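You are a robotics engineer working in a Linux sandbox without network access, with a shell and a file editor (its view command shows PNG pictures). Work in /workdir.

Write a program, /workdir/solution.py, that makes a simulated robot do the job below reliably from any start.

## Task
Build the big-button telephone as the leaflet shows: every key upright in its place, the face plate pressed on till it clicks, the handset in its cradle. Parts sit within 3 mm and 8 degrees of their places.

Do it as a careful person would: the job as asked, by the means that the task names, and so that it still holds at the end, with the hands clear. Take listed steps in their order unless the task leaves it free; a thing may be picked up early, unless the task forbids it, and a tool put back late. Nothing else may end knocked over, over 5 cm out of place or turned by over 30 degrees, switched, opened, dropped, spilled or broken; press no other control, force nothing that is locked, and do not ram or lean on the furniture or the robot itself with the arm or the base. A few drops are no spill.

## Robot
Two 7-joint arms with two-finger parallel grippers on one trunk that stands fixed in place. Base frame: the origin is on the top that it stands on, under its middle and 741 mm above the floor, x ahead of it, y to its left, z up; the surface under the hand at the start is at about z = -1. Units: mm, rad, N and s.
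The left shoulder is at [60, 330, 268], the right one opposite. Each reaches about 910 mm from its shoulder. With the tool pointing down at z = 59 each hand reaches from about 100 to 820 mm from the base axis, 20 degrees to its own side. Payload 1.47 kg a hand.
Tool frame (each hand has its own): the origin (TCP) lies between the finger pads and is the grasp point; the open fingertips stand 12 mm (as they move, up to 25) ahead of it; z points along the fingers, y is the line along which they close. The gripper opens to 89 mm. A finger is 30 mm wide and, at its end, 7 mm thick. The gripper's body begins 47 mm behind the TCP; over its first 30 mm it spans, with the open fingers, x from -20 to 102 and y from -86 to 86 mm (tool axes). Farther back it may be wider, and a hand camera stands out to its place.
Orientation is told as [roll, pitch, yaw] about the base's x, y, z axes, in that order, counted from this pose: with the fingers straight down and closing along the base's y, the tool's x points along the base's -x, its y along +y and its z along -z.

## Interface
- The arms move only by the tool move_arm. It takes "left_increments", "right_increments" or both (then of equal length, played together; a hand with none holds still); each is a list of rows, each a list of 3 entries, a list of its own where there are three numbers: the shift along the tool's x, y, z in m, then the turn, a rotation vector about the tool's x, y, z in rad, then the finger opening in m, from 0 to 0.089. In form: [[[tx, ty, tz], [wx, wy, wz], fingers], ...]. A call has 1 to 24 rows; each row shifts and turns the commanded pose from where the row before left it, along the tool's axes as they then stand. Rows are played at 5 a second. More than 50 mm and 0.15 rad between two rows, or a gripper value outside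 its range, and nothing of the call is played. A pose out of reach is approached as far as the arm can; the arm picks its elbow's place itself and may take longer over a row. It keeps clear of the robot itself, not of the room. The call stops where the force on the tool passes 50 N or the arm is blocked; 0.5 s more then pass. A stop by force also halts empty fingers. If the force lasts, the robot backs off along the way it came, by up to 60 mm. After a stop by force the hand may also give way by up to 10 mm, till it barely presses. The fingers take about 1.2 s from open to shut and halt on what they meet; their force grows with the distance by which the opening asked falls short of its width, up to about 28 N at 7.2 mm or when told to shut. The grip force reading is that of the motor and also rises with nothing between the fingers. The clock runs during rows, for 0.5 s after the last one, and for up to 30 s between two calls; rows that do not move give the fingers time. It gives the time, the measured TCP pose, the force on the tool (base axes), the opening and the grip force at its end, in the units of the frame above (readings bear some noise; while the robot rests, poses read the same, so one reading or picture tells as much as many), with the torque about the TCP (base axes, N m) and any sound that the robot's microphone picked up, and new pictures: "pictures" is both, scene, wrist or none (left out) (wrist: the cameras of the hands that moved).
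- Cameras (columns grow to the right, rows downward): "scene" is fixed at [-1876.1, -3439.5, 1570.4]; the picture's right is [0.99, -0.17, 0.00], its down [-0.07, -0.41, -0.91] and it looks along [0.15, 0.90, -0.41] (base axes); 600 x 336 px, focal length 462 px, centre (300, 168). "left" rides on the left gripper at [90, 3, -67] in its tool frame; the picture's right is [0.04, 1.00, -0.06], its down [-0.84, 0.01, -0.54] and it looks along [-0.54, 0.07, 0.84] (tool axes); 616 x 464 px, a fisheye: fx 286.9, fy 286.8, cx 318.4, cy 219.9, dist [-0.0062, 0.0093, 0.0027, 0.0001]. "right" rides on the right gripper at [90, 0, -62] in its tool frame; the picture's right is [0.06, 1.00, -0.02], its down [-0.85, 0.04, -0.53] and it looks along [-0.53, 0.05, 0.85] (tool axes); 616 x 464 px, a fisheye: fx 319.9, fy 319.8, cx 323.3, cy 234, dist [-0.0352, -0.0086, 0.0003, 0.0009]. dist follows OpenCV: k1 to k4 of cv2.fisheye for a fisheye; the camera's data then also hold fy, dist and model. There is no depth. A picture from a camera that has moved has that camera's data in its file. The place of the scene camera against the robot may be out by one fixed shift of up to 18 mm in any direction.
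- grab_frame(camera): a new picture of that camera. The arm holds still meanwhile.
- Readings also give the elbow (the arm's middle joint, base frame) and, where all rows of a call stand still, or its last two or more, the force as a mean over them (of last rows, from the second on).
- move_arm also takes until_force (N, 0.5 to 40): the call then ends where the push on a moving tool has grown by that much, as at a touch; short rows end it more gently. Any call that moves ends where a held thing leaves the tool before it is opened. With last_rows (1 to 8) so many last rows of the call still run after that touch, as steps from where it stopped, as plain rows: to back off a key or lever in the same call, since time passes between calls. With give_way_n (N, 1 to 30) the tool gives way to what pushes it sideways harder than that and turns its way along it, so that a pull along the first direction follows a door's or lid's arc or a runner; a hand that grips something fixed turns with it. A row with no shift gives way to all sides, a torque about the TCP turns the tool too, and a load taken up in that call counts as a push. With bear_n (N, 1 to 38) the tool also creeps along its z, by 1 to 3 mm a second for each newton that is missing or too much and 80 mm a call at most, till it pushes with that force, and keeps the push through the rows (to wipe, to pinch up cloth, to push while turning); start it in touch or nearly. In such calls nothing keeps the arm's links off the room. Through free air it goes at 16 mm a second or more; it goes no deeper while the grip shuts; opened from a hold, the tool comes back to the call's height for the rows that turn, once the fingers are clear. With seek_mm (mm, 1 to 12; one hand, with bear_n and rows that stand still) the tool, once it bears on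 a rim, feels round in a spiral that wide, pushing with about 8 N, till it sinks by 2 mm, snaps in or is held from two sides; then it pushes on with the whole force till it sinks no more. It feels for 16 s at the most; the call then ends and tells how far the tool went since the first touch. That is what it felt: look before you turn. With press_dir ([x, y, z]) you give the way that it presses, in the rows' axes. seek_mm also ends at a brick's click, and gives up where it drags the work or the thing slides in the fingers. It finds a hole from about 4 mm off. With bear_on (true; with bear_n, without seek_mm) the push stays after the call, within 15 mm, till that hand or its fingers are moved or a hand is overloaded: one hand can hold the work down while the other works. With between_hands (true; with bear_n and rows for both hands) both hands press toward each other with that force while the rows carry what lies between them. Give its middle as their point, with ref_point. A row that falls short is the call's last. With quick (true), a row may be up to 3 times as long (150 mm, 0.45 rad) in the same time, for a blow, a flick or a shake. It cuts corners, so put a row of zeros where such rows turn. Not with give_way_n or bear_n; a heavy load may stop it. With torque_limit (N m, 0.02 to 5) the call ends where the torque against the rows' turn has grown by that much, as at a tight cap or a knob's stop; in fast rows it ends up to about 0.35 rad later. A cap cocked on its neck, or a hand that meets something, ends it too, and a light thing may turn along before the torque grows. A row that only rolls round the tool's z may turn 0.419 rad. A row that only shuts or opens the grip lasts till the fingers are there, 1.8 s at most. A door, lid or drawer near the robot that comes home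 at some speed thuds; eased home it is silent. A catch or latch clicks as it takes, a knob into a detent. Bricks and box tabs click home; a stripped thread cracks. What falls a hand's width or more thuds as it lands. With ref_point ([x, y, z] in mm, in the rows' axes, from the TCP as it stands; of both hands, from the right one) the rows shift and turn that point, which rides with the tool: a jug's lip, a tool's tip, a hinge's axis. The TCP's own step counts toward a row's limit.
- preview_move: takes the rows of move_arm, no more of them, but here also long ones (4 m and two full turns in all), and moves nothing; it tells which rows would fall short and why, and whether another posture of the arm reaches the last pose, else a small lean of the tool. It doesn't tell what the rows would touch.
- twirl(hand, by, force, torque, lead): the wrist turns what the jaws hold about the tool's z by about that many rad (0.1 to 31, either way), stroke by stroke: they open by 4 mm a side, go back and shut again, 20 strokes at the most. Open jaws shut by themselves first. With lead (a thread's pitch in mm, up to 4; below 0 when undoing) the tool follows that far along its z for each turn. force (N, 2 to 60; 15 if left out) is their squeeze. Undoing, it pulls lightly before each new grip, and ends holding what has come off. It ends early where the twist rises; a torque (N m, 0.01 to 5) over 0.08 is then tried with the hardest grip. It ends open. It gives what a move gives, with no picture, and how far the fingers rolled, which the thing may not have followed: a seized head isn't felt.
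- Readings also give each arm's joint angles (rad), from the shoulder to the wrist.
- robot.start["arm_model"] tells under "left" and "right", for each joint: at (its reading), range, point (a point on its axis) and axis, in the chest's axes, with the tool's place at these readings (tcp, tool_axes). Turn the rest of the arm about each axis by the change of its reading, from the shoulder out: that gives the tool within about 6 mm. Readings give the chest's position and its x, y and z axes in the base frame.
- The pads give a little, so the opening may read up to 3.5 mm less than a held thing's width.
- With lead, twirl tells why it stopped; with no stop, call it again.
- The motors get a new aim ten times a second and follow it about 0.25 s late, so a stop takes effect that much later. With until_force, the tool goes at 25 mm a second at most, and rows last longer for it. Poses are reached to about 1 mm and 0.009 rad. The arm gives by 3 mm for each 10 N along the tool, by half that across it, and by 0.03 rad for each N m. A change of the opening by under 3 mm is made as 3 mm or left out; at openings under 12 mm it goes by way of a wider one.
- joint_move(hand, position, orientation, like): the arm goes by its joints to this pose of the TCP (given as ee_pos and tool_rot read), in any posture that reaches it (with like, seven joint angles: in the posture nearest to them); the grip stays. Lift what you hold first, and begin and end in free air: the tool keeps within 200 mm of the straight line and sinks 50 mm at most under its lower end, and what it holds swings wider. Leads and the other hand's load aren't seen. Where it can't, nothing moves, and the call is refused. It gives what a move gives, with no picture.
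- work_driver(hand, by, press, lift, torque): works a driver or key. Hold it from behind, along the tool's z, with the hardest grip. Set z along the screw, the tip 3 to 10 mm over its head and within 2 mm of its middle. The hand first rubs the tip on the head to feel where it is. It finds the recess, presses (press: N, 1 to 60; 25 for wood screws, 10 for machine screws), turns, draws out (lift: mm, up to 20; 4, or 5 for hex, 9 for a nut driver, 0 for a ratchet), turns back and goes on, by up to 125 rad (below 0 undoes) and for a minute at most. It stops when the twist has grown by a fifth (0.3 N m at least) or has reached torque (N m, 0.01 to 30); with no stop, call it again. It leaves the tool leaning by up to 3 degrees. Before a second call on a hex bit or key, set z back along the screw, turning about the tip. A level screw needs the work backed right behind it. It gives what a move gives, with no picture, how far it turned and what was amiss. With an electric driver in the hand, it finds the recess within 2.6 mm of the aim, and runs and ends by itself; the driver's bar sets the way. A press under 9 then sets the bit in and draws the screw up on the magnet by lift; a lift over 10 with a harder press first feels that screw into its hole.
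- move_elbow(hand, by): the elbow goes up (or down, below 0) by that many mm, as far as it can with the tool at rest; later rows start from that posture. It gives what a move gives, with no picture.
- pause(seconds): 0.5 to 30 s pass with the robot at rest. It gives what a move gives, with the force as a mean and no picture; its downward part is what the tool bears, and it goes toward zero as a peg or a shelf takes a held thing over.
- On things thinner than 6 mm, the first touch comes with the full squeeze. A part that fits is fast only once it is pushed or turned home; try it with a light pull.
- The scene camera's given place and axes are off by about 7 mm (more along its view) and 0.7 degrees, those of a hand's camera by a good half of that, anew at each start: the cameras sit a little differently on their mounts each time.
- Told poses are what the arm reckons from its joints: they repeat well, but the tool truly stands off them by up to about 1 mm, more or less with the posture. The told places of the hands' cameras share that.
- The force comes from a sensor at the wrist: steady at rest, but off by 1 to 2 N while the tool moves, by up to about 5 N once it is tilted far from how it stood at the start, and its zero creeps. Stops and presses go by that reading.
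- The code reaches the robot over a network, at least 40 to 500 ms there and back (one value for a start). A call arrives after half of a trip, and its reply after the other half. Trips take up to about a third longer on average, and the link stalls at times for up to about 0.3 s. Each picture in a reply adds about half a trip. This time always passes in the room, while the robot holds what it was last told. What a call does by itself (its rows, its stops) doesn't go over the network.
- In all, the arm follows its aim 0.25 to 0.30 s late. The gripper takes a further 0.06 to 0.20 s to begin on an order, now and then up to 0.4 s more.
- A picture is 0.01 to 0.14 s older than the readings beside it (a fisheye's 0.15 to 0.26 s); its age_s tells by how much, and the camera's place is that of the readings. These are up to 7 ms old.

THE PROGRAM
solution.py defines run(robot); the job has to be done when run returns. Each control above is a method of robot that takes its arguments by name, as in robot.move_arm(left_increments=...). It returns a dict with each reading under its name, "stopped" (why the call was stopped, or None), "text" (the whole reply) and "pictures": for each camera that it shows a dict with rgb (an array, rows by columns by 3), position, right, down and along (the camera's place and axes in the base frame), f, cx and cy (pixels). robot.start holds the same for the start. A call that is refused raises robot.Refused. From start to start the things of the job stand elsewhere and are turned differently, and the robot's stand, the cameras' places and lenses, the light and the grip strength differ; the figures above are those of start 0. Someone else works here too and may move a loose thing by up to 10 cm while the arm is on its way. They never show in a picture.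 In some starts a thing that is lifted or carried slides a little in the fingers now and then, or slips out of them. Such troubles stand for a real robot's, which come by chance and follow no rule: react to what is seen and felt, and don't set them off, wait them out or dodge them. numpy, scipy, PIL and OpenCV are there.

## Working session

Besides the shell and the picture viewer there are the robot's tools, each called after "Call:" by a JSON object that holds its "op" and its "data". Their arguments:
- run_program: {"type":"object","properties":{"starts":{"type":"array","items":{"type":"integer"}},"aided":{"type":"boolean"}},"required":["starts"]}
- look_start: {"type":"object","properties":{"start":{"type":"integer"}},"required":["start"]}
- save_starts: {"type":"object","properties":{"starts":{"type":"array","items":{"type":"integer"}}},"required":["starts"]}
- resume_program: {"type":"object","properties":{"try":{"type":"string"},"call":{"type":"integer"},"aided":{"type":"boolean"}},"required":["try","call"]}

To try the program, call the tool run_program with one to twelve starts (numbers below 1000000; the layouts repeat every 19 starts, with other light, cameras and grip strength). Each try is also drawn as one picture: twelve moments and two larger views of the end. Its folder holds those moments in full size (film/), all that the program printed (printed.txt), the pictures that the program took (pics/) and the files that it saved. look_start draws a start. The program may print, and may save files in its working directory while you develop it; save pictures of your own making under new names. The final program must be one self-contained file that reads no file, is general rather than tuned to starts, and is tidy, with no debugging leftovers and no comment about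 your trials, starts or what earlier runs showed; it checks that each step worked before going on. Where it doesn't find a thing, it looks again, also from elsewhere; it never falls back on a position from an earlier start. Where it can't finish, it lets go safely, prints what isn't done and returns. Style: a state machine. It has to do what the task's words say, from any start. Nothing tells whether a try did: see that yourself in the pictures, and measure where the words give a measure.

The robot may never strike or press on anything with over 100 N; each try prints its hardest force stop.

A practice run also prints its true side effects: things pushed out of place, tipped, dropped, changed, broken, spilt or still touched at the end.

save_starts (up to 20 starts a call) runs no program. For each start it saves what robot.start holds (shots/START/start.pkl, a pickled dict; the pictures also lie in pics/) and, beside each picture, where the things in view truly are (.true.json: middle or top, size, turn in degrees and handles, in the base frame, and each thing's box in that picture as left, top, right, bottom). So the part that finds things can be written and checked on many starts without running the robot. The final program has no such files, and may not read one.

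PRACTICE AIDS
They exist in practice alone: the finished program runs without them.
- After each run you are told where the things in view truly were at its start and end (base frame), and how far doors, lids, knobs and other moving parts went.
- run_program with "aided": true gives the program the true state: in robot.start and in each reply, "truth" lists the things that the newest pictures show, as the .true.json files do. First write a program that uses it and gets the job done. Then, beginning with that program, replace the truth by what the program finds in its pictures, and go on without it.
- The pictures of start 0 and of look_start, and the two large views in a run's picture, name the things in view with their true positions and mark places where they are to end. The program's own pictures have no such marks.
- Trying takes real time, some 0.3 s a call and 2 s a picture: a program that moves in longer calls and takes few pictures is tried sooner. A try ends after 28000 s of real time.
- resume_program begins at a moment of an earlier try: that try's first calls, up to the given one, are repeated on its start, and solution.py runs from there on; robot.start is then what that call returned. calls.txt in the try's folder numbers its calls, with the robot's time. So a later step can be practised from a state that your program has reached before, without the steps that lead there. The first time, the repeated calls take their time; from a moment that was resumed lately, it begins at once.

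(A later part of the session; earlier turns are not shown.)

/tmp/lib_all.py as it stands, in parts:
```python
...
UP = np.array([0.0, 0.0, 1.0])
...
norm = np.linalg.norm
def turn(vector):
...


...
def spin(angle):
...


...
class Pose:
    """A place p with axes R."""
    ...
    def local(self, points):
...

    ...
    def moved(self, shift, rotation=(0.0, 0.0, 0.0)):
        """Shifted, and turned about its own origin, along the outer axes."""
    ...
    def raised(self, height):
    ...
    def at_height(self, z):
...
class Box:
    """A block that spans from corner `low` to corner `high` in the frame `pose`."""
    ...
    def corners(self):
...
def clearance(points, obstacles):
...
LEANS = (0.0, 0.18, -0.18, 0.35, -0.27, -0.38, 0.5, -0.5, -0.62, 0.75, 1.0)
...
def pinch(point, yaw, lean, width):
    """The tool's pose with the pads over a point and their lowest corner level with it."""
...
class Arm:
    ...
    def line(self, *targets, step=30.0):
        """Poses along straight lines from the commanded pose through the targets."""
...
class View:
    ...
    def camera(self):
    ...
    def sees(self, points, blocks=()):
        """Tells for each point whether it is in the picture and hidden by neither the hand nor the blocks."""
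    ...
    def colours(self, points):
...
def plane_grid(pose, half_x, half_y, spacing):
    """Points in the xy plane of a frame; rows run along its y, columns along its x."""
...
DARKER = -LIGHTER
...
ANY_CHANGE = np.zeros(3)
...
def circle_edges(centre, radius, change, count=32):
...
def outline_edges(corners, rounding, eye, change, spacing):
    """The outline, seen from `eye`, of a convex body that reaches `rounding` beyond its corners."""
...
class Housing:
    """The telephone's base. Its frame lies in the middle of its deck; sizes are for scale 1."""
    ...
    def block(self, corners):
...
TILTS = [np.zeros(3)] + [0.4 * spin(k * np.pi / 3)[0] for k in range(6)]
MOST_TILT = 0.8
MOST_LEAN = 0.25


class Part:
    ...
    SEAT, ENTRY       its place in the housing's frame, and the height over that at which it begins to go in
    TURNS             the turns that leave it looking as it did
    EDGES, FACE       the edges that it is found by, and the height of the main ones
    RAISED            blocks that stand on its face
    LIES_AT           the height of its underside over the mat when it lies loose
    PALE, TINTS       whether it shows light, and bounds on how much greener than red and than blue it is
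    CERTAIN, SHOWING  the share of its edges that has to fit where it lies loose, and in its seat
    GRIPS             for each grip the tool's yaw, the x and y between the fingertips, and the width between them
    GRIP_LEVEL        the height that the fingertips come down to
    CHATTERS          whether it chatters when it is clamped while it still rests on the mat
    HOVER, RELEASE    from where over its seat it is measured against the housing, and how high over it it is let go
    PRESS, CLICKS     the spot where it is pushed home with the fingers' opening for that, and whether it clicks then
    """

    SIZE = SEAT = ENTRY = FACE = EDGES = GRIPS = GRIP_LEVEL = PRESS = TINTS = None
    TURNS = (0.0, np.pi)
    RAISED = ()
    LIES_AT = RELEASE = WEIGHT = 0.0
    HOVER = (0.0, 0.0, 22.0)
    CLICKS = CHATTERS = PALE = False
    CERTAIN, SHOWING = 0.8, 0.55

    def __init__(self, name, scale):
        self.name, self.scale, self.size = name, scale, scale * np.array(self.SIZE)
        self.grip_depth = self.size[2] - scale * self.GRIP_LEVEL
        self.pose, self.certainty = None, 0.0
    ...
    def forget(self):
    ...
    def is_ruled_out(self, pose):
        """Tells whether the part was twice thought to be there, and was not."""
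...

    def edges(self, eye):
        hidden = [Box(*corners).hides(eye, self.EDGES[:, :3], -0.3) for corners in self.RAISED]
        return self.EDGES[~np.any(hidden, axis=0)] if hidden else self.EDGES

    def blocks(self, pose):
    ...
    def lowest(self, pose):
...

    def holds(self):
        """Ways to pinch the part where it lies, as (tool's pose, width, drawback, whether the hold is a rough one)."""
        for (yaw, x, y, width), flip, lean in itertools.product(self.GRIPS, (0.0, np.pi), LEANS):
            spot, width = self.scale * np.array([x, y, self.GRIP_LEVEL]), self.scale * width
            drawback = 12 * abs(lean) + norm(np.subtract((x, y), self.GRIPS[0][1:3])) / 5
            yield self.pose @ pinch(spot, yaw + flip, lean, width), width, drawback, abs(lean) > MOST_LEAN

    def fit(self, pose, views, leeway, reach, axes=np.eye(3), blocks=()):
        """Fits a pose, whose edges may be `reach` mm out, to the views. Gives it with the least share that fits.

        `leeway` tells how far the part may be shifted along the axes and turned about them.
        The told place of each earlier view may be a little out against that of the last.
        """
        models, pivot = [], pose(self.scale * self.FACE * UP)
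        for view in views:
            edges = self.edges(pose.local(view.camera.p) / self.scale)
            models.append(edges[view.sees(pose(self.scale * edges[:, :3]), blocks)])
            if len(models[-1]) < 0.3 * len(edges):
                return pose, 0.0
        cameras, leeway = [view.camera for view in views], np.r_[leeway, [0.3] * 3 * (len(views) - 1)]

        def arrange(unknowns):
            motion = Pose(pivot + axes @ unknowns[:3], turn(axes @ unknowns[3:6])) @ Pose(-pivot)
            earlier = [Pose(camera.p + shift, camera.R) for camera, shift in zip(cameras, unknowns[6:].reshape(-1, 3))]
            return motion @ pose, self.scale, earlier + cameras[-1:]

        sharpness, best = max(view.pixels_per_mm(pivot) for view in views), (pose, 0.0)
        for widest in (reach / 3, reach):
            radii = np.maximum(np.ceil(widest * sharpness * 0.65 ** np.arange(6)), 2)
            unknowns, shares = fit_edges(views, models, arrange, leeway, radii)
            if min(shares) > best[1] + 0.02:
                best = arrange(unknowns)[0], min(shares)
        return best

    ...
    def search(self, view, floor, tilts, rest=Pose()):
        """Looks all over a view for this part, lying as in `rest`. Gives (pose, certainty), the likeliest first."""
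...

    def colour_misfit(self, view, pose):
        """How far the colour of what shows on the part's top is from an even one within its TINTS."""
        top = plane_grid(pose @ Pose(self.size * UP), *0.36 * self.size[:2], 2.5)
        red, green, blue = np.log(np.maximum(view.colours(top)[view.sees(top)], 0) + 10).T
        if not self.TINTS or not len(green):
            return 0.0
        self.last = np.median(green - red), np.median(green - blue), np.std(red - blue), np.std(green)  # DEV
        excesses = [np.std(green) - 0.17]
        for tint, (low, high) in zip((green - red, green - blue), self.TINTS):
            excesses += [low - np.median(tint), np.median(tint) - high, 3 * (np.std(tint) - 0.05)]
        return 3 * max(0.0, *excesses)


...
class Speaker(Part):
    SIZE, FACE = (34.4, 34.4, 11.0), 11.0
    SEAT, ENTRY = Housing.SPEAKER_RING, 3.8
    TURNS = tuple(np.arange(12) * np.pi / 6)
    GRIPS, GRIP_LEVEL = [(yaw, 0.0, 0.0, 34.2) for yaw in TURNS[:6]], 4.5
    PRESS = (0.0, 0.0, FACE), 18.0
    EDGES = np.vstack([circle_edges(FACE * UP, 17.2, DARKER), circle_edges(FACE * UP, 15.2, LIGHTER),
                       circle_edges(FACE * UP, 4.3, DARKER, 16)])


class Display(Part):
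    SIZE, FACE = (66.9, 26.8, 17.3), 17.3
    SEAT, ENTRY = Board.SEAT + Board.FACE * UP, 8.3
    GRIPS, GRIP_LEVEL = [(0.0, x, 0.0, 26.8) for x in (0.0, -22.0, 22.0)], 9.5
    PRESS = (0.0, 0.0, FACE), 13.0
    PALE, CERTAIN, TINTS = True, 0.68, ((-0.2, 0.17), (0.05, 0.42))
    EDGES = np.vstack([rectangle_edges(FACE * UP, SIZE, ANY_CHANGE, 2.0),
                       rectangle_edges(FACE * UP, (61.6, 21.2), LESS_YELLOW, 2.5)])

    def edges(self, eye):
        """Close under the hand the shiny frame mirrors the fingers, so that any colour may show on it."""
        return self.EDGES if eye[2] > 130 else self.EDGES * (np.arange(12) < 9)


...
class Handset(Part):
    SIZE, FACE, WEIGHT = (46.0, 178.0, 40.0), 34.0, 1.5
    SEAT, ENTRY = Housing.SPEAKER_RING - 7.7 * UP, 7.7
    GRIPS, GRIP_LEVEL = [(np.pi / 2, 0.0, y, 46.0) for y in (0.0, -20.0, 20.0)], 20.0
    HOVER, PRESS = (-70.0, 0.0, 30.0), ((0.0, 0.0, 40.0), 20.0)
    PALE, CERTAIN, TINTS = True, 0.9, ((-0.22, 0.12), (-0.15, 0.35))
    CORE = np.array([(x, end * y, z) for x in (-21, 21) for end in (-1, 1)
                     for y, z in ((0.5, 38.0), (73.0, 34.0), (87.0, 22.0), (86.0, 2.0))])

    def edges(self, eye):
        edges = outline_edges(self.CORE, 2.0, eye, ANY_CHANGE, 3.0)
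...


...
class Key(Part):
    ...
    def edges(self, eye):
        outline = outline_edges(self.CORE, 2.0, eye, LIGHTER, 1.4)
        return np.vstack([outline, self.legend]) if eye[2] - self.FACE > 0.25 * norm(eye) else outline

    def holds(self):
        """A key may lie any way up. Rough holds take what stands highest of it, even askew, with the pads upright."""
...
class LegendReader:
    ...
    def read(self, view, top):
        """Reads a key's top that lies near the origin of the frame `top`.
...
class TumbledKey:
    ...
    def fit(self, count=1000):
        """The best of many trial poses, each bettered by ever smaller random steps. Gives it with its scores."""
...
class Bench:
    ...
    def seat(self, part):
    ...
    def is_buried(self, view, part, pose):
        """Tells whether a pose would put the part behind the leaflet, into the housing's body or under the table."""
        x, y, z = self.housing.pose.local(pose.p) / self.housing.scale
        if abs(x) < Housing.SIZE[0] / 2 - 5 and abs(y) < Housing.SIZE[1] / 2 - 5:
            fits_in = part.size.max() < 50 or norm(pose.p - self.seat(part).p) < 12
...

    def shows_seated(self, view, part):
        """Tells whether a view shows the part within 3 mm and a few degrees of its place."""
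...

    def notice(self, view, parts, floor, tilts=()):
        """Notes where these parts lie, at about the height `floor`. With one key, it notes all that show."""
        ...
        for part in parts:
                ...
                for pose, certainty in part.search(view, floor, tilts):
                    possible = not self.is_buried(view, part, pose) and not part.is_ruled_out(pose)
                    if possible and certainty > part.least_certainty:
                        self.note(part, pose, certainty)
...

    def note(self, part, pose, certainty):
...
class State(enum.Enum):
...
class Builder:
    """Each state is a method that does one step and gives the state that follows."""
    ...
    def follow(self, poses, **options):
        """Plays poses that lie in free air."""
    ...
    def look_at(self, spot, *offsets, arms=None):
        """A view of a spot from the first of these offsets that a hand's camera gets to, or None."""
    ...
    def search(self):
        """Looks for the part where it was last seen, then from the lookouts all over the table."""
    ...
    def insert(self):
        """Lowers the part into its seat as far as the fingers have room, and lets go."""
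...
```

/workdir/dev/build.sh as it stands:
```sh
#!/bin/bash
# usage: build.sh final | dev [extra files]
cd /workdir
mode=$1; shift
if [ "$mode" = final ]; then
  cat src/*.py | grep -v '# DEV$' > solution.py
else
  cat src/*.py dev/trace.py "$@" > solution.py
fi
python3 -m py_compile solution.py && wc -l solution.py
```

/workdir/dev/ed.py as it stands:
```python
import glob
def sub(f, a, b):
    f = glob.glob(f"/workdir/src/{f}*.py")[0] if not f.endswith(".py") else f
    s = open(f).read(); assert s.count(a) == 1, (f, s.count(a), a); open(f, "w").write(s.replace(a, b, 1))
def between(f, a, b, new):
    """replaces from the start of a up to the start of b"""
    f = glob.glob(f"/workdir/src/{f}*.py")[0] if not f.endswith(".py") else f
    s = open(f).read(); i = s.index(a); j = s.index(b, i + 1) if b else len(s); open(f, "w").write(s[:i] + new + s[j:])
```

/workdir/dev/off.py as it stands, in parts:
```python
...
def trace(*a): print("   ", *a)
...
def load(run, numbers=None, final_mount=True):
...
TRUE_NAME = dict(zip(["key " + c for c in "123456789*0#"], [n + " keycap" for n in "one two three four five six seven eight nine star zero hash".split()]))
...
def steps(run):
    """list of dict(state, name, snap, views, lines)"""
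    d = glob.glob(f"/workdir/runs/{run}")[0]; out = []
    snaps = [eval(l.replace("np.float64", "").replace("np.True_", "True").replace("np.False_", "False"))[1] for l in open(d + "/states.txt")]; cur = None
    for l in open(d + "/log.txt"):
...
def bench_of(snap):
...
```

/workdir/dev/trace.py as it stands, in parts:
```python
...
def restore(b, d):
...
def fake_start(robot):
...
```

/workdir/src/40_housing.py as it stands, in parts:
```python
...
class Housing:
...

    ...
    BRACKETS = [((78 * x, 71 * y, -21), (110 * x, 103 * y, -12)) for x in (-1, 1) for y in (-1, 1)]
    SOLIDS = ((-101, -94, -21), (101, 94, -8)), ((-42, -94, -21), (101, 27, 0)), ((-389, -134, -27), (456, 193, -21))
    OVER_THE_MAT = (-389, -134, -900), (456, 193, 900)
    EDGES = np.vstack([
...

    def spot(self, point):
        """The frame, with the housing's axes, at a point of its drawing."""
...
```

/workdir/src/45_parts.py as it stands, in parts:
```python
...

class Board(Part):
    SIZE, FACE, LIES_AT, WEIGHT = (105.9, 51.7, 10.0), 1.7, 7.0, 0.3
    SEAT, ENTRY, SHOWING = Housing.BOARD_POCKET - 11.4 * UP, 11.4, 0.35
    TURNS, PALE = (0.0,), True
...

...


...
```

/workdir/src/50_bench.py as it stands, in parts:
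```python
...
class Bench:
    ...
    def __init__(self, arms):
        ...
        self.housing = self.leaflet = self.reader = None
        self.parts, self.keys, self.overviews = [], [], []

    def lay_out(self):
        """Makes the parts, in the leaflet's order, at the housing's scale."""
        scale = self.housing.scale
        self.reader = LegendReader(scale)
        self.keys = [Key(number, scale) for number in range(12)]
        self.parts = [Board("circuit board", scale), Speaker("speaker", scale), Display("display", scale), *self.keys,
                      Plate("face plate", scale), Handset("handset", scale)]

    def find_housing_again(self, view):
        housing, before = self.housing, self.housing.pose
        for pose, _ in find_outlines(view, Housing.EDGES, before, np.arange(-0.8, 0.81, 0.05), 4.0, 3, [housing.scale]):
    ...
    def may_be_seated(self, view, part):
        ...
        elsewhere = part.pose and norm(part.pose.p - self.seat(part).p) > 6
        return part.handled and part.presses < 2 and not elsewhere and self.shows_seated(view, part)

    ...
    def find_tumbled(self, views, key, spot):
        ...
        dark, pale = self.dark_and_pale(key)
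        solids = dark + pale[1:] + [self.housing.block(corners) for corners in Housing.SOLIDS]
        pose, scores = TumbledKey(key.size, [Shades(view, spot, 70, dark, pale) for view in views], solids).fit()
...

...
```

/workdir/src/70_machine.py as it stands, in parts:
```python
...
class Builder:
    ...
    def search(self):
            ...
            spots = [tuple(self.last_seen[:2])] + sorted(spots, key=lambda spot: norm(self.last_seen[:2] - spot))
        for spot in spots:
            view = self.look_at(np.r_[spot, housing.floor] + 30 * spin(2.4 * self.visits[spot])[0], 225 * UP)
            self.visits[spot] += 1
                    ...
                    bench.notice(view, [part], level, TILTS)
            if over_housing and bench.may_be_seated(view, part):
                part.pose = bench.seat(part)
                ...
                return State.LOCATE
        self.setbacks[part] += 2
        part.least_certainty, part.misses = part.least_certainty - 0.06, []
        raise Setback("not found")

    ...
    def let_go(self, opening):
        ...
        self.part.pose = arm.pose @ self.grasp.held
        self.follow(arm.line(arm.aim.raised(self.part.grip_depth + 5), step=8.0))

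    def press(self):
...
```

View /workdir/view/a.png

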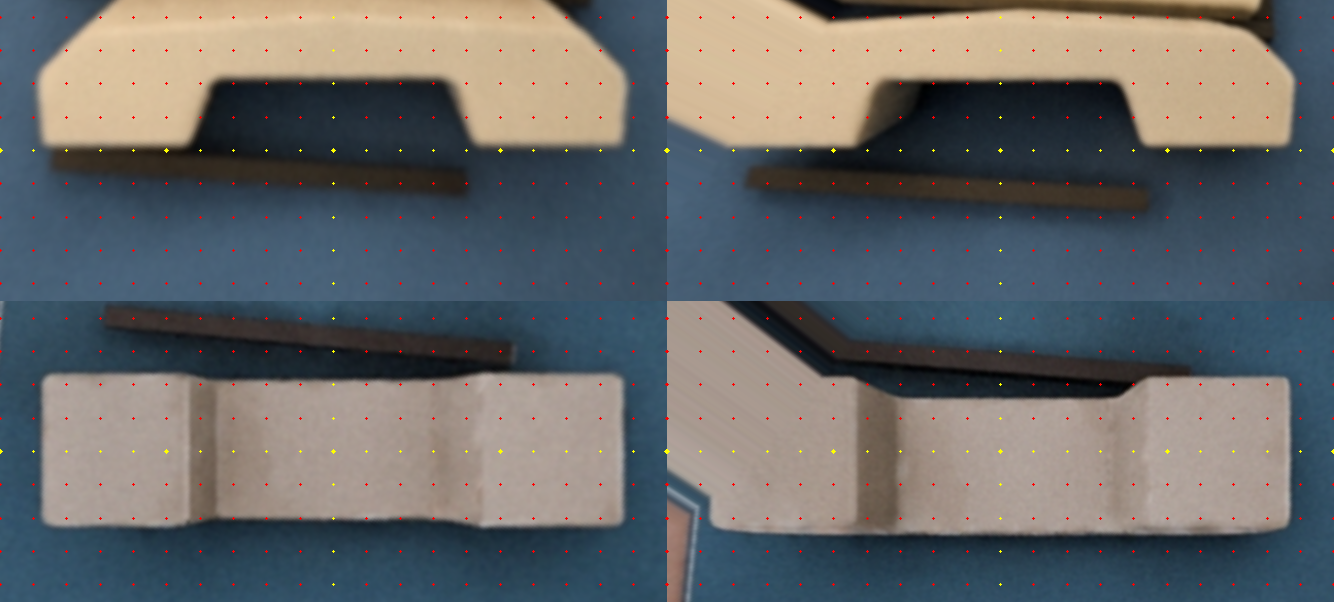

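```bash
cd /workdir && export OMP_NUM_THREADS=1 OPENBLAS_NUM_THREADS=1; PYTHONPATH=dev python3 - <<'EOF'
from ed import *
sub("45", """    GRIP_LEVEL        the height that the fingertips come down to
""", """    GRIP_LEVEL        the height that the fingertips come down to
    ROLLS             turns that it may take as it drops, each with a spot and width to pinch along that turn's axis
""")
sub("45", "    RAISED = ()\n", "    RAISED = ROLLS = ()\n")
between("45", "    def holds(self):", "    def fit(self, pose, views", '''    def holds(self):
        """Ways to pinch the part where it lies, as (tool's pose, width, drawback, whether the hold is a rough one)."""
        for (yaw, x, y, width), flip, lean in itertools.product(self.GRIPS, (0.0, np.pi), LEANS):
            spot, width = self.scale * np.array([x, y, self.GRIP_LEVEL]), self.scale * width
            drawback = 12 * abs(lean) + norm(np.subtract((x, y), self.GRIPS[0][1:3])) / 5
            yield self.pose @ pinch(spot, yaw + flip, lean, width), width, drawback, abs(lean) > MOST_LEAN
        for (roll, spot, width), yaw in itertools.product(self.ROLLS, self.TURNS):
            frame = self.pose @ Pose(R=spin(yaw)) @ Pose(self.scale * np.array(spot), turn(roll).T)
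            if frame.tilt < MOST_TILT:
                for way, lean in itertools.product((1, -1), LEANS):
                    tool = frame @ pinch(np.zeros(3), np.arctan2(-way * roll[0], way * roll[1]), lean, self.scale * width)
                    yield tool, self.scale * width, 3 * abs(lean), True

''')
between("45", "    def colour_misfit(self, view, pose):", "        self.last = np.median", '''    def colour_misfit(self, view, pose):
        """How far the colour of what shows of the part is from an even one within its TINTS, or within PLAIN."""
        plain = pose.tilt > MOST_TILT
        depth, share, tints = (6.0, 0.28, PLAIN) if plain else (0.0, 0.36, self.TINTS)
        top = plane_grid(pose @ Pose((self.size - depth) * UP), *share * self.size[:2], 2.5)
        red, green, blue = np.log(np.maximum(view.colours(top)[view.sees(top)], 0) + 10).T
        if not tints or not len(green):
            return 0.0
''')
sub("45", """        excesses = [np.std(green) - 0.17]
        for tint, (low, high) in zip((green - red, green - blue), self.TINTS):""", """        excesses = [np.std(green) - 0.17] if self.TINTS else []
        for tint, (low, high) in zip((green - red, green - blue), tints):""")
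sub("45", "MOST_LEAN = 0.25\n", "MOST_LEAN = 0.25\nPLAIN = (-0.22, 0.12), (-0.15, 0.35)\n")
sub("45", "PALE, CERTAIN, TINTS = True, 0.9, ((-0.22, 0.12), (-0.15, 0.35))", "PALE, CERTAIN, TINTS = True, 0.9, PLAIN")
sub("45", """    def edges(self, eye):
        hidden = [Box(""", """    def shows_face(self, eye):
        return eye[2] - self.FACE > 0.25 * norm(eye)

    def edges(self, eye):
        hidden = [Box(""")
sub("45", "if eye[2] - self.FACE > 0.25 * norm(eye) else outline", "if self.shows_face(eye) else outline")
sub("45", """                       circle_edges(FACE * UP, 4.3, DARKER, 16)])
""", """                       circle_edges(FACE * UP, 4.3, DARKER, 16)])
    RIMS = np.array([spin(k * np.pi / 8) @ (17.3, 0.0, z) for k in range(16) for z in (0.3, 10.7)])

    def edges(self, eye):
        return self.EDGES if self.shows_face(eye) else outline_edges(self.RIMS, 0.0, eye, ANY_CHANGE, 2.0)
""")
sub("45", """    PRESS = (0.0, 0.0, FACE), 18.0
""", """    ROLLS = [((np.pi / 2, 0, 0), (0.0, -8.0, 5.5), 34.2), ((np.pi, 0, 0), (0.0, 0.0, 9.0), 34.2)]
    PRESS = (0.0, 0.0, FACE), 18.0
""")
sub("45", """    PRESS = (0.0, 0.0, FACE), 13.0
""", """    ROLLS = [((np.pi / 2, 0, 0), (0.0, -2.0, 11.0), 66.9), ((np.pi, 0, 0), (0.0, 0.0, 12.0), 66.9)]
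    PRESS = (0.0, 0.0, FACE), 13.0
""")
sub("45", """        return self.EDGES if eye[2] > 130 else""", """        if not self.shows_face(eye):
            return outline_edges(self.blocks(Pose())[0].corners / self.scale, 0.0, eye, ANY_CHANGE, 2.0)
        return self.EDGES if eye[2] > 130 else""")
sub("45", """    HOVER, PRESS = (-70.0""", """    ROLLS = [((0, np.pi / 2, 0), (-6.0, 63.5, 2.0), 49.0), ((0, np.pi / 2, 0), (-6.0, -63.5, 2.0), 49.0),
             ((0, np.pi, 0), (0.0, 63.5, 16.0), 49.0)]
    HOVER, PRESS = (-70.0""")
sub("50", "        x, y, z = self.housing.pose.local(pose.p) / self.housing.scale\n", "        foot = pose.p if pose.tilt < MOST_TILT else pose.at_height(part.lowest(pose) + 4).p\n        x, y, z = self.housing.pose.local(foot) / self.housing.scale\n")
sub("50", "    def notice(self, view, parts, floor, tilts=()):", '''    def notice_overturned(self, views, part):
        """Notes where a part lies that has dropped on its side or its face, if two of the views agree on it."""
        for view, roll in itertools.product(views, {roll for roll, _, _ in part.ROLLS}):
            for level in self.levels(view, part):
                for pose, certainty in part.search(view, level, TILTS, Pose(R=turn(roll))):
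                    others = [other for other in views if other is not view and other.sees(pose.p[None]).all()]
                    if others and certainty > 0.75:
                        pair = [min(others, key=lambda other: norm(other.camera.p - pose.p)), view]
                        pose, share = part.fit(pose, pair, (5, 5, 10, 0.2, 0.2, 0.2), 8.0)
                        trace("overturned %.2f %.2f" % (certainty, share), pose, self.could_lie(view, part, pose)) if share > 0.6 else None  # DEV
                        if share > max(part.certainty, 0.7) and self.could_lie(view, part, pose):
                            self.note(part, pose, share)

    def levels(self, view, part):
        """The heights at which a part may lie in a view: on the mat and, if it has dropped, on the housing."""
        on_housing = part.handled and norm((self.housing.pose.p - view.camera.p)[:2]) < 210
        return [self.housing.floor] + [self.housing.pose.p[2] + 3] * bool(on_housing)

    def could_lie(self, view, part, pose):
        return not self.is_buried(view, part, pose) and not part.is_ruled_out(pose)

    def notice(self, view, parts, floor, tilts=()):''')
sub("50", """                    possible = not self.is_buried(view, part, pose) and not part.is_ruled_out(pose)
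                    if possible and certainty > part.least_certainty:""", """                    if certainty > part.least_certainty and self.could_lie(view, part, pose):""")
EOF
cat > dev/t_over.py <<'EOF'
import sys; sys.path.insert(0, "/workdir/dev")
import off
from off import *
lines = []
off.trace = lambda *a: lines.append(a) if a[0].startswith("overturned") else None
cases = []
for run, name in (("031_start46", "display"), ("031_start47", "speaker"), ("031_start53", "speaker"), ("031_start46", "handset"), ("031_start51", "handset")):
    text = open(f"/workdir/runs/{run}/log.txt").read().split("SKIPPED " + name)[0]
    cases.append((run, name, [int(x) for x in re.findall(r"      view (\d+)", text)][-3:]))
for run, name in (("030_start48", "speaker"), ("030_start52", "handset")):
    cases.append((run, name, [s["views"] for s in steps(run) if s["name"] == name and s["state"] == "search" and len(s["views"]) > 10][0]))
cases.append(("030_start48", "display", cases[-2][2]))
for run, name, ns in cases[int(sys.argv[1])::2]:
    V = list(load(run, ns).values()); snap = [s for s in steps(run) if ns[0] in s["views"]][0]["snap"]; B, _ = bench_of(snap)
    p = [q for q in B.parts if q.name == name][0]; p.forget(); p.handled = True; lines.clear(); t = time.time()
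    B.notice_overturned(V, p); T = V[0].truth[TRUE_NAME[name]]
    print(run, name, len(V), "%.0fs" % (time.time() - t), "true", T["centre"], T["tilt"], "->", p.pose and (p.pose(p.size * UP / 2) - T["centre"]), p.pose, "%.2f" % p.certainty)
    seen = []
    for l in sorted(lines, key=lambda l: -float(l[0].split()[2])):
        if all(norm(l[1].p - q.p) > 6 or abs(l[1].tilt - q.tilt) > .3 for q in seen) and len(seen) < 6: seen.append(l[1]); print("     ", *l)
EOF
(python3 dev/t_over.py 0 > /tmp/o0 2>&1 &  python3 dev/t_over.py 1 > /tmp/o1 2>&1; wait); cat /tmp/o0 /tmp/o1
```

```text
031_start46 display 3 33s true [387.0, 15.0, 31.0] 170 -> [0.31 0.61 1.23] (387.3, 17.1, 40.5) yaw 93.6 tilt 170.1 0.96
      overturned 0.96 0.96 (387.3, 17.1, 40.5) yaw 93.6 tilt 170.1 True
      overturned 0.89 0.80 (600.6, 43.8, 37.2) yaw 129.8 tilt 83.5 False
      overturned 0.85 0.77 (315.0, -20.1, 28.5) yaw 174.3 tilt 100.4 True
      overturned 0.88 0.76 (313.5, -2.8, 25.4) yaw -5.0 tilt 81.8 False
      overturned 0.85 0.75 (599.4, 60.2, 46.6) yaw -19.7 tilt 109.3 False
      overturned 1.00 0.75 (554.9, 38.1, 46.4) yaw -97.1 tilt 123.4 True
031_start53 speaker 3 21s true [364.0, 341.0, 4.0] 180 -> [ 0.56 -0.05 -3.18] (363.9, 340.7, 6.3) yaw 136.9 tilt 172.2 0.88
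      overturned 1.00 0.88 (363.9, 340.7, 6.3) yaw 136.9 tilt 172.2 True
      overturned 0.83 0.88 (363.3, 438.9, 10.8) yaw 25.5 tilt 113.7 True
      overturned 0.81 0.81 (362.8, 429.3, 5.3) yaw -166.5 tilt 66.2 True
      overturned 0.86 0.81 (322.8, 268.5, 26.6) yaw -172.4 tilt 178.2 True
      overturned 0.83 0.78 (350.3, 429.2, 6.1) yaw -179.6 tilt 66.3 True
      overturned 0.79 0.69 (345.5, 427.2, 11.1) yaw 161.7 tilt 65.7 True
031_start51 handset 3 11s true [359.0, 330.0, 22.0] 176 -> [ 0.54  0.36 -0.75] (360.9, 330.3, 41.8) yaw 90.5 tilt 176.3 1.00
      overturned 1.00 1.00 (360.9, 330.3, 41.8) yaw 90.5 tilt 176.3 True
      overturned 0.83 0.72 (356.5, 142.2, 42.7) yaw 85.6 tilt 150.2 False
030_start52 handset 13 72s true [349.0, 202.0, 35.0] 55 -> [-1.35 -0.42 -1.33] (347.7, 218.5, 22.2) yaw -90.4 tilt 55.9 0.96
      overturned 0.92 0.96 (347.7, 218.5, 22.2) yaw -90.4 tilt 55.9 True
031_start47 speaker 3 21s true [366.0, 184.0, 16.0] 61 -> [-53.35 -40.09   6.08] (311.7, 143.3, 27.3) yaw -120.5 tilt 168.3 0.83
      overturned 0.84 0.83 (311.7, 143.3, 27.3) yaw -120.5 tilt 168.3 True
      overturned 0.76 0.71 (263.0, 148.9, 48.5) yaw 30.9 tilt 154.4 True
      overturned 0.91 0.62 (330.7, 249.4, 24.2) yaw -109.5 tilt 97.7 True
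031_start46 handset 3 22s true [357.0, 201.0, 32.0] 69 -> [ 0.21 -0.9  -0.83] (359.9, 218.0, 24.1) yaw -98.6 tilt 68.7 0.95
      overturned 0.98 0.95 (359.9, 218.0, 24.1) yaw -98.6 tilt 68.7 True
030_start48 speaker 13 58s true [372.0, 241.0, 12.0] 160 -> [-0.1   0.72 -1.33] (372.4, 240.2, 15.9) yaw 57.1 tilt 163.3 1.00
      overturned 1.00 1.00 (372.4, 240.2, 15.9) yaw 57.1 tilt 163.3 True
      overturned 0.90 0.86 (340.9, 178.2, 30.8) yaw 6.1 tilt 179.0 True
      overturned 0.79 0.76 (421.5, 60.6, 44.5) yaw 91.4 tilt 86.7 True
      overturned 0.76 0.72 (422.0, 67.1, 36.3) yaw 90.8 tilt 87.7 True
      overturned 0.78 0.72 (421.5, 70.8, 43.4) yaw 89.8 tilt 86.7 True
      overturned 0.81 0.71 (422.9, 82.7, 36.2) yaw 103.5 tilt 82.8 True
030_start48 display 13 93s true [353.0, -270.0, 10.0] 0 -> [-0.29  0.41  0.97] (352.6, -269.6, 19.6) yaw -58.3 tilt 179.4 0.91
      overturned 1.00 0.91 (352.6, -269.6, 19.6) yaw -58.3 tilt 179.4 True
      overturned 0.87 0.81 (398.1, 79.7, 23.7) yaw -88.9 tilt 165.5 False
      overturned 0.85 0.75 (-62.2, -237.7, 12.5) yaw -63.8 tilt 149.2 True
      overturned 0.88 0.73 (390.3, 8.8, 11.6) yaw -175.9 tilt 69.8 True
      overturned 0.78 0.72 (347.3, -16.9, 72.0) yaw 178.2 tilt 66.6 True
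      overturned 0.76 0.70 (271.8, 23.8, 6.9) yaw 174.1 tilt 151.7 False
```

```bash
cd /workdir && export OMP_NUM_THREADS=1 OPENBLAS_NUM_THREADS=1; PYTHONPATH=dev python3 - <<'EOF'
from ed import *
between("45", "    def colour_misfit(self, view, pose):", "\n\nclass Board", '''    def colour_misfit(self, view, pose):
        """How far the colour of the part's face is from an even one within its TINTS; of its back, from a PLAIN one."""
        plain = not self.shows_face(pose.local(view.camera.p))
        depth, share, tints = (6.0, 0.28, PLAIN) if plain else (0.0, 0.36, self.TINTS)
        top = plane_grid(pose @ Pose((self.size - depth) * UP), *share * self.size[:2], 2.5)
        red, green, blue = np.log(np.maximum(view.colours(top)[view.sees(top)], 0) + 10).T
        if not tints or not len(green):
            return 0.0
        self.last = np.median(green - red), np.median(green - blue), np.std(red - blue), np.std(green)  # DEV
        excesses = [np.std(green) - 0.17, plain * (np.log(np.median(view.rgb[::8, ::8, 1]) + 1) - np.median(green))]
        for tint, (low, high) in zip((green - red, green - blue), tints):
            excesses += [low - np.median(tint), np.median(tint) - high, 3 * (np.std(tint) - 0.05)]
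        return 3 * max(0.0, *excesses)
''')
sub("50", "        foot = pose.p if pose.tilt < MOST_TILT else pose.at_height(part.lowest(pose) + 4).p\n        x, y, z = self.housing.pose.local(foot) / self.housing.scale\n",
 '''        x, y, z = self.housing.pose.local(pose.p) / self.housing.scale
        if pose.tilt > MOST_TILT and clearance(pose(part.size * UP / 2), self.housing.solids()) < part.size[2] / 3:
            return True
''')
sub("50", "[self.housing.block(corners) for corners in Housing.SOLIDS]", "self.housing.solids()")
sub("40", "    SOLIDS = ((-101, -94, -21), (101, 94, -8)), ((-42, -94, -21), (101, 27, 0)), ((-389, -134, -27), (456, 193, -21))\n",
 "    SOLIDS = [((-101, -94, -21), (101, 94, -8)), ((-42, -94, -21), (101, 27, 0)), ((-101, -39, -21), (0, 39, 0)),\n              ((-389, -134, -27), (456, 193, -21))]\n")
sub("40", "    def spot(self, point):", '''    def solids(self):
        """The blocks of the body, less its pockets, and of the mat under it."""
        return [self.block(corners) for corners in self.SOLIDS]

    def spot(self, point):''')
between("50", "    def notice_overturned", "    def levels", '''    def notice_overturned(self, views, part):
        """Notes where a part lies that has dropped on its side or its face, if two of the views agree on it."""
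        axis = np.sign(part.ROLLS[0][0])
        for view, angle in itertools.product(views, (1.0, np.pi / 2, np.pi)):
            for level in self.levels(view, part):
                for pose, certainty in part.search(view, level, TILTS, Pose(R=turn(angle * axis))):
                    others = [other for other in views if other is not view and other.sees(pose.p[None]).all()]
                    if others and certainty > 0.8:
                        pair = [min(others, key=lambda other: norm(other.camera.p - pose.p)), view]
                        pose, share = part.fit(pose, pair, (5, 5, 10, 0.2, 0.2, 0.2), 8.0)
                        trace("overturned %.2f %.2f" % (certainty, share), pose, self.could_lie(view, part, pose)) if share > 0.6 else None  # DEV
                        if (certainty + share) / 2 > max(part.certainty, 0.8) and self.could_lie(view, part, pose):
                            self.note(part, pose, (certainty + share) / 2)

''')
EOF
(python3 dev/t_over.py 0 > /tmp/o0 2>&1 &  python3 dev/t_over.py 1 > /tmp/o1 2>&1; wait); cat /tmp/o0 /tmp/o1 | grep -v False
```

```text
031_start46 display 3 47s true [387.0, 15.0, 31.0] 170 -> [0.31 0.6  1.27] (387.3, 17.1, 40.6) yaw 93.9 tilt 170.0 0.97
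      overturned 0.96 0.96 (387.3, 17.1, 40.5) yaw 93.6 tilt 170.1 True
      overturned 1.00 0.75 (554.9, 38.1, 46.4) yaw -97.1 tilt 123.4 True
031_start53 speaker 3 29s true [364.0, 341.0, 4.0] 180 -> [0.9  0.12 1.58] (366.7, 342.3, 10.6) yaw 76.8 tilt 157.1 0.85
      overturned 0.91 0.64 (361.4, 338.5, 9.9) yaw -16.3 tilt 152.1 True
031_start51 handset 3 16s true [359.0, 330.0, 22.0] 176 -> [ 0.54  0.36 -0.75] (360.9, 330.3, 41.8) yaw 90.5 tilt 176.3 1.00
      overturned 1.00 1.00 (360.9, 330.3, 41.8) yaw 90.5 tilt 176.3 True
030_start52 handset 13 105s true [349.0, 202.0, 35.0] 55 -> None None 0.00
031_start47 speaker 3 30s true [366.0, 184.0, 16.0] 61 -> [ 0.84 -0.18  0.7 ] (366.8, 179.2, 14.0) yaw -179.4 tilt 59.5 0.82
      overturned 0.88 0.78 (366.8, 179.2, 14.0) yaw -179.4 tilt 59.5 True
      overturned 0.91 0.62 (330.7, 249.4, 24.2) yaw -109.5 tilt 97.7 True
031_start46 handset 3 32s true [357.0, 201.0, 32.0] 69 -> [ 0.34 -1.09 -0.85] (360.0, 217.8, 24.1) yaw -98.6 tilt 68.7 0.97
      overturned 0.99 0.95 (360.0, 217.8, 24.1) yaw -98.6 tilt 68.7 True
030_start48 speaker 13 87s true [372.0, 241.0, 12.0] 160 -> [-0.1   0.72 -1.33] (372.4, 240.2, 15.9) yaw 57.1 tilt 163.3 1.00
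      overturned 1.00 1.00 (372.4, 240.2, 15.9) yaw 57.1 tilt 163.3 True
      overturned 0.81 0.71 (422.9, 82.7, 36.2) yaw 103.5 tilt 82.8 True
      overturned 0.81 0.62 (359.2, 282.0, 38.1) yaw -75.4 tilt 74.0 True
030_start48 display 13 135s true [353.0, -270.0, 10.0] 0 -> [-0.29  0.41  0.97] (352.6, -269.6, 19.6) yaw -58.3 tilt 179.4 0.95
      overturned 0.90 0.92 (350.1, -272.5, 6.1) yaw 133.3 tilt 14.3 True
      overturned 1.00 0.91 (352.6, -269.6, 19.6) yaw -58.3 tilt 179.4 True
      overturned 0.85 0.75 (-62.2, -237.7, 12.5) yaw -63.8 tilt 149.2 True
```

```bash
cd /workdir && export OMP_NUM_THREADS=1 OPENBLAS_NUM_THREADS=1; PYTHONPATH=dev python3 - <<'EOF'
from ed import *
sub("45", "plain * (np.log(np.median(view.rgb[::8, ::8, 1]) + 1) - np.median(green))]", "plain * (np.log(0.75 * np.median(view.rgb[..., 1]) + 10) - np.median(green))]")
sub("50", "self.housing.solids()) < part.size[2] / 3:", "self.housing.solids()) < 1.5:")
sub("45", """        return self.EDGES if self.shows_face(eye) else outline_edges(self.RIMS, 0.0, eye, ANY_CHANGE, 2.0)
""", """        rims = self.RIMS[::2] if eye[2] < -0.6 * norm(eye) else self.RIMS
        return self.EDGES if self.shows_face(eye) else outline_edges(rims, 0.0, eye, ANY_CHANGE, 2.0)
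""")
sub("45", """            return outline_edges(self.blocks(Pose())[0].corners / self.scale, 0.0, eye, ANY_CHANGE, 2.0)
""", """            corners = self.blocks(Pose())[0].corners / self.scale
            facing = corners[:, 1] * eye[1] > 0 if abs(eye[1]) > -eye[2] else corners[:, 2] < 1
            return outline_edges(corners[facing], 0.0, eye, ANY_CHANGE, 2.0)
""")
between("70", "        for spot in spots:\n            view = self.look_at(np.r_[spot", "            if over_housing and bench.may_be", '''        views = []
        for spot in spots:
            view = self.look_at(np.r_[spot, housing.floor] + 30 * spin(2.4 * self.visits[spot])[0], 225 * UP)
            self.visits[spot] += 1
            if not view:
                continue
            views.append(view)
            bench.notice(view, [other for other in bench.parts if not (other.pose or other.seated)], housing.floor)
            for level in bench.levels(view, part):
                if not part.pose:
                    bench.notice(view, [part], level, TILTS)
''')
sub("70", "            if over_housing and bench.may_be", "            if bench.may_be")
sub("50", "        return part.handled and part.presses < 2 and not elsewhere and self.shows_seated(view, part)",
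          "        overhead = norm((view.camera.p - self.seat(part).p)[:2]) < 130\n        return part.handled and part.presses < 2 and overhead and not elsewhere and self.shows_seated(view, part)")
sub("70", """        self.setbacks[part] += 2
""", """        if part.ROLLS:
            bench.notice_overturned(views, part)
            if part.pose:
                return State.INSPECT
        self.setbacks[part] += 2
""")
sub("70", """        self.follow(arm.line(arm.aim.raised(self.part.grip_depth + 5), step=8.0))
""", """        away = -arm.aim.R[:, 2] if self.grasp.rough else UP
        self.follow(arm.line(arm.aim.moved((self.part.grip_depth + 5) * away), step=8.0))
""")
EOF
(python3 dev/t_over.py 0 > /tmp/o0 2>&1 &  python3 dev/t_over.py 1 > /tmp/o1 2>&1; wait); cat /tmp/o0 /tmp/o1 | grep -v False | cut -c1-150; cat dev/resume.py
```

```text
031_start46 display 3 43s true [387.0, 15.0, 31.0] 170 -> [0.38 0.59 1.42] (387.3, 17.1, 40.7) yaw 101.1 tilt 169.9 0.97
      overturned 0.87 1.00 (247.5, 94.7, 53.1) yaw 92.8 tilt 122.6 True
      overturned 0.96 0.97 (387.3, 17.1, 40.7) yaw 102.2 tilt 170.0 True
      overturned 0.88 0.85 (373.5, 269.0, 9.3) yaw -91.1 tilt 53.5 True
031_start53 speaker 3 29s true [364.0, 341.0, 4.0] 180 -> [ 0.2  -0.17 -2.43] (364.1, 340.8, 7.1) yaw 154.6 tilt 178.7 0.99
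      overturned 1.00 0.98 (364.1, 340.8, 7.1) yaw 154.6 tilt 178.7 True
      overturned 0.88 0.71 (324.3, 271.8, 31.0) yaw -57.4 tilt 167.6 True
031_start51 handset 3 16s true [359.0, 330.0, 22.0] 176 -> [ 0.54  0.36 -0.75] (360.9, 330.3, 41.8) yaw 90.5 tilt 176.3 1.00
      overturned 1.00 1.00 (360.9, 330.3, 41.8) yaw 90.5 tilt 176.3 True
030_start52 handset 13 102s true [349.0, 202.0, 35.0] 55 -> None None 0.00
031_start47 speaker 3 29s true [366.0, 184.0, 16.0] 61 -> [-52.95 -40.04   6.26] (313.1, 144.5, 27.6) yaw 67.6 tilt 174.5 0.97
      overturned 1.00 0.94 (313.1, 144.5, 27.6) yaw 67.6 tilt 174.5 True
      overturned 0.88 0.78 (366.8, 179.2, 14.0) yaw -179.4 tilt 59.5 True
      overturned 0.91 0.62 (330.7, 249.4, 24.2) yaw -109.5 tilt 97.7 True
031_start46 handset 3 31s true [357.0, 201.0, 32.0] 69 -> [ 0.34 -1.09 -0.85] (360.0, 217.8, 24.1) yaw -98.6 tilt 68.7 0.97
      overturned 0.99 0.95 (360.0, 217.8, 24.1) yaw -98.6 tilt 68.7 True
030_start48 speaker 13 84s true [372.0, 241.0, 12.0] 160 -> [ 0.22  0.17 -0.88] (372.7, 240.1, 16.5) yaw 49.1 tilt 167.4 1.00
      overturned 1.00 1.00 (372.7, 240.1, 16.5) yaw 49.1 tilt 167.4 True
      overturned 0.81 0.71 (422.9, 82.7, 36.2) yaw 103.5 tilt 82.8 True
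      overturned 0.81 0.62 (359.2, 282.0, 38.1) yaw -75.4 tilt 74.0 True
030_start48 display 13 123s true [353.0, -270.0, 10.0] 0 -> [-0.75  0.08  1.15] (352.1, -270.0, 19.8) yaw -70.1 tilt 179.0 1.00
      overturned 1.00 1.00 (352.1, -270.0, 19.8) yaw -70.1 tilt 179.0 True
      overturned 0.99 0.90 (350.6, -272.1, 5.5) yaw 132.8 tilt 86.3 True
      overturned 0.89 0.75 (363.8, -259.1, 9.4) yaw -47.5 tilt 99.9 True
      overturned 0.82 0.71 (379.5, 327.0, 21.8) yaw 93.3 tilt 96.3 True
#!/usr/bin/env python3
"""resume.py RUN 'state part' [occurrence] [extra.py] : builds a dev solution that resumes there; prints the call number"""
import sys, re, subprocess
run, what = sys.argv[1:3]; occ = int(sys.argv[3]) if len(sys.argv) > 3 else 0; extra = sys.argv[4:]
d = f"/workdir/runs/{run}/"
lines = [l for l in open(d + "log.txt") if l.startswith("## ") and not l.startswith("## survey")]
snaps = open(d + "states.txt").read().splitlines()
i = [k for k, l in enumerate(lines) if l.startswith("## " + what + " t")][occ]
t, snap = eval(snaps[i].replace("np.float64", ""))
calls = [l for l in open(d + "calls.txt")]
open("/tmp/resume_main.py", "w").write(f"\nSNAP = {snap!r}\ndef MAIN(robot):\n    fake_start(robot)\n    b = Builder(robot); b.run(restore(b, SNAP))\n")
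subprocess.run(["/workdir/dev/build.sh", "dev", "/tmp/resume_main.py"] + extra)
print(lines[i].strip()); print("".join(l[:90].rstrip() + "\n" for l in calls if any(abs(float(x) - t) < .16 for x in re.findall(r"\d+\.\d+", l[:40])[:1])))
```

```bash
cd /workdir && export OMP_NUM_THREADS=1 OPENBLAS_NUM_THREADS=1; PYTHONPATH=dev python3 - <<'EOF'
from ed import *
sub("50", "self.housing.solids()) < 1.5:", "self.housing.solids()) < part.size[2] / 3:")
sub("50", "pale[1:] + self.housing.solids()", "pale[1:] + self.housing.solids() + [self.housing.block(Housing.MAT)]")
sub("40", "((-101, -39, -21), (0, 39, 0)),\n              ((-389, -134, -27), (456, 193, -21))]\n", "((-101, -39, -21), (0, 39, 0))]\n    MAT = (-389, -134, -27), (456, 193, -21)\n")
sub("40", "less its pockets, and of the mat under it.", "less its pockets.")
EOF
cat > /tmp/c.py <<'EOF'
import sys; sys.path.insert(0, "/workdir/dev")
from off import *
run, name = "030_start52", "handset"
ns = [s["views"] for s in steps(run) if s["name"] == name and s["state"] == "search" and len(s["views"]) > 10][0]
V = list(load(run, ns).values()); B, _ = bench_of([s for s in steps(run) if ns[0] in s["views"]][0]["snap"]); p = B.parts[-1]
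for v in V[:3]:
    for pose, c in p.search(v, B.housing.floor, TILTS, Pose(R=turn((0, 1., 0))))[:2]:
        print(v.camera.p, pose, "%.2f" % c, "%.2f" % p.colour_misfit(v, pose), np.array(p.last), p.shows_face(pose.local(v.camera.p)))
EOF
python3 /tmp/c.py
```

```text
[374.23 211.7  229.55] (347.2, 218.5, 22.0) yaw -90.2 tilt 55.9 0.69 0.23 [-0.07  0.2   0.04  0.25] True
[374.23 211.7  229.55] (392.9, 81.5, 15.3) yaw -5.6 tilt 61.9 0.58 0.11 [-0.07  0.16  0.09  0.16] False
[460.82 183.31 229.93] (409.5, 84.5, 33.6) yaw -1.5 tilt 16.1 0.73 0.11 [-0.07  0.2   0.07  0.16] True
[460.82 183.31 229.93] (409.5, 84.4, 33.8) yaw -1.5 tilt 16.4 0.64 0.11 [-0.07  0.21  0.07  0.16] True
[298.57 401.93 229.75] (315.3, 289.1, 14.8) yaw 88.7 tilt 25.0 0.36 0.29 [ 0.22 -0.17  0.09  0.09] True
[298.57 401.93 229.75] (266.0, 360.6, 28.8) yaw 178.8 tilt 72.0 0.20 0.28 [ 0.21 -0.16  0.01  0.02] False
```

```bash
cd /workdir && export OMP_NUM_THREADS=1 OPENBLAS_NUM_THREADS=1; PYTHONPATH=dev python3 - <<'EOF'
from ed import *
sub("45", "        plain = not self.shows_face(pose.local(view.camera.p))\n", "        plain = pose.tilt > MOST_TILT and (self.PALE or not self.shows_face(pose.local(view.camera.p)))\n")
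EOF
grep -n "def restore" -A16 dev/trace.py | cut -c1-220; grep -A3 SKIPPED runs/031_start5[13]/log.txt | cut -c1-120
```

```text
41:def restore(b, d):
42-    P = lambda x: None if x is None else Pose(*x); B = b.bench
43-    for a, (aim, o, m, c, s) in zip(b.arms, d["arms"]): a.aim, a.opening, a.mount_error, a.camera_in_tool = P(aim), o, P(m), P(c)
44-    b.robot.start["pictures"] = {}
45-    b.arm = b.arms[d["arm"]]; B.housing = Housing(P(d["housing"][0]), d["housing"][1]); B.lay_out()
46-    h = np.array(d["leaflet"][1]); B.leaflet = Box(-h, h, P(d["leaflet"][0])); B.fixtures.append(B.leaflet)
47-    for p, (pose, c, s) in zip(B.parts, d["parts"]): p.pose, p.certainty, p.seated = P(pose), c, s
48-    b.part = None if d["part"] is None else B.parts[d["part"]]; b.holding = d["holding"]; b.target = P(d["target"])
49-    b.last_seen = b.suspect = None if d["last_seen"] is None else np.array(d["last_seen"])
50-    if d["grasp"] and b.part: b.grasp = Grasp(b.arm, b.part, P(d["grasp"][0]), d["grasp"][1], False)
51-    return State(d["state"])
52-def trace_state(b, state):
53-    t = max(a.reply["time"] for a in b.arms)
54-    print("##", state.value, b.part.name if b.part else "", "t%.1f cpu %.0f real %.0f" % (t, time.process_time(), time.time() - _T0))
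55-    if b.bench.parts: open("states.txt", "a").write(repr((t, snapshot(b, state))) + "\n")
56-    try: return HOOK(b, state)
57-    except (Setback, b.robot.Refused) as e: return b.recover(state, e)
runs/031_start51/log.txt:SKIPPED handset 176
runs/031_start51/log.txt-## inspect key 1 t396.4 cpu 64 real 572
runs/031_start51/log.txt-Not done: the key 1 is not in its place.
runs/031_start51/log.txt-Not done: the key 2 is not in its place.
--
runs/031_start53/log.txt:SKIPPED speaker 180
runs/031_start53/log.txt-## inspect display t162.9 cpu 23 real 231
runs/031_start53/log.txt-      mv l t167.3 n18 [ 426.6 -205.2   83.8] rot [-0.6 -0.4 -9.4] e [-0.8  0.4  0.4] F [-0.1 -0
runs/031_start53/log.txt-      view 20 
```

```bash
cd /workdir && cat > dev/res_over.py <<'EOF'
"""res_over.py RUN NAME [hook]: resumes just after a part was skipped as overturned"""
import sys, re, subprocess
run, name = sys.argv[1:3]; d = f"/workdir/runs/{run}/"; text = open(d + "log.txt").read()
before = text.split("SKIPPED " + name)[0] if "SKIPPED " + name in text else text[:re.search("DROP . " + name, text).start()]
i = len([l for l in before.splitlines() if l.startswith("## ") and not l.startswith("## survey")])
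t, snap = eval(open(d + "states.txt").read().splitlines()[i].replace("np.float64", "").replace("np.True_", "True").replace("np.False_", "False"))
seen = [float(x) for x in re.findall(r"DROP . %s \[([^]]*)\]" % name, text)[-1].split()]
open("/tmp/resume_main.py", "w").write(f"""
SNAP = {snap!r}
def MAIN(robot):
    fake_start(robot)
    b = Builder(robot); restore(b, SNAP); p = b.part = [q for q in b.bench.parts if q.name == {name!r}][0]
    p.forget(); p.seated = False; p.handled = True; b.grasp = None; b.last_seen = np.array({seen}); b.run(State.SEARCH)
def HOOK(b, state): return State.DONE if b.part.name != {name!r} or b.setbacks[b.part] > 6 else state
""")
subprocess.run(["/workdir/dev/build.sh", "dev", "/tmp/resume_main.py"])
print([l.split()[0] for l in open(d + "calls.txt") if any(abs(float(x) - t) < .16 for x in re.findall(r"\d+\.\d+", l[:40])[:1])])
EOF
python3 dev/res_over.py 031_start53 speaker
```

```text
2186 solution.py
['86']
```

Call:
{"op": "resume_program", "data": {"try": "031_start53", "call": 86, "aided": true}}

```text
start 53: the program ran to its end; ended at 375 s after 76 calls; force stops 0; side effects: none; picture: runs/032_start53/film.png
truly, at the start (base frame, mm): telephone circuit board middle [467.0, -31.0, 10.0], turned 82.0 degrees; display module middle [384.0, -201.0, 7.0], turned -10.0 degrees; speaker capsule middle [458.0, 444.0, 4.0], turned 44.0 degrees; one keycap middle [272.0, -152.0, 5.0], turned -17.0 degrees; two keycap middle [349.0, -23.0, 5.0], turned -157.0 degrees; three keycap middle [449.0, 102.0, 5.0], turned 175.0 degrees; four keycap middle [170.0, -74.0, 1.0], turned -109.0 degrees; five keycap middle [240.0, -214.0, 5.0], turned 104.0 degrees; six keycap middle [400.0, -148.0, 5.0], turned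 -94.0 degrees; seven keycap middle [167.0, -217.0, -3.0], turned 69.0 degrees; eight keycap middle [411.0, -2.0, 5.0], turned 0.0 degrees; nine keycap middle [173.0, 79.0, 1.0], turned -107.0 degrees; star keycap middle [398.0, 38.0, 5.0], turned -49.0 degrees; hash keycap middle [322.0, -232.0, 5.0], turned -38.0 degrees; cordless handset middle [426.0, 530.0, 18.0], turned 105.0 degrees; face plate middle [204.0, 506.0, 9.0], turned -157.0 degrees
truly, at the end (base frame, mm): telephone circuit board middle [377.0, 166.0, 13.0], turned -91.0 degrees; display module middle [384.0, -201.0, 7.0], turned -10.0 degrees; speaker capsule middle [364.0, 341.0, 4.0], turned -44.0 degrees; one keycap middle [272.0, -152.0, 5.0], turned -17.0 degrees; two keycap middle [349.0, -23.0, 5.0], turned -157.0 degrees; three keycap middle [449.0, 102.0, 5.0], turned 175.0 degrees; four keycap middle [170.0, -74.0, 1.0], turned -109.0 degrees; five keycap middle [240.0, -214.0, 5.0], turned 104.0 degrees; six keycap middle [400.0, -148.0, 5.0], turned -94.0 degrees; seven keycap middle [167.0, -217.0, -3.0], turned 69.0 degrees; eight keycap middle [411.0, -2.0, 5.0], turned 0.0 degrees; nine keycap middle [173.0, 79.0, 1.0], turned -106.0 degrees; star keycap middle [398.0, 38.0, 5.0], turned -49.0 degrees; hash keycap middle [322.0, -232.0, 5.0], turned -38.0 degrees; cordless handset middle [426.0, 530.0, 18.0], turned 105.0 degrees; face plate middle [204.0, 506.0, 9.0], turned -157.0 degrees
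```

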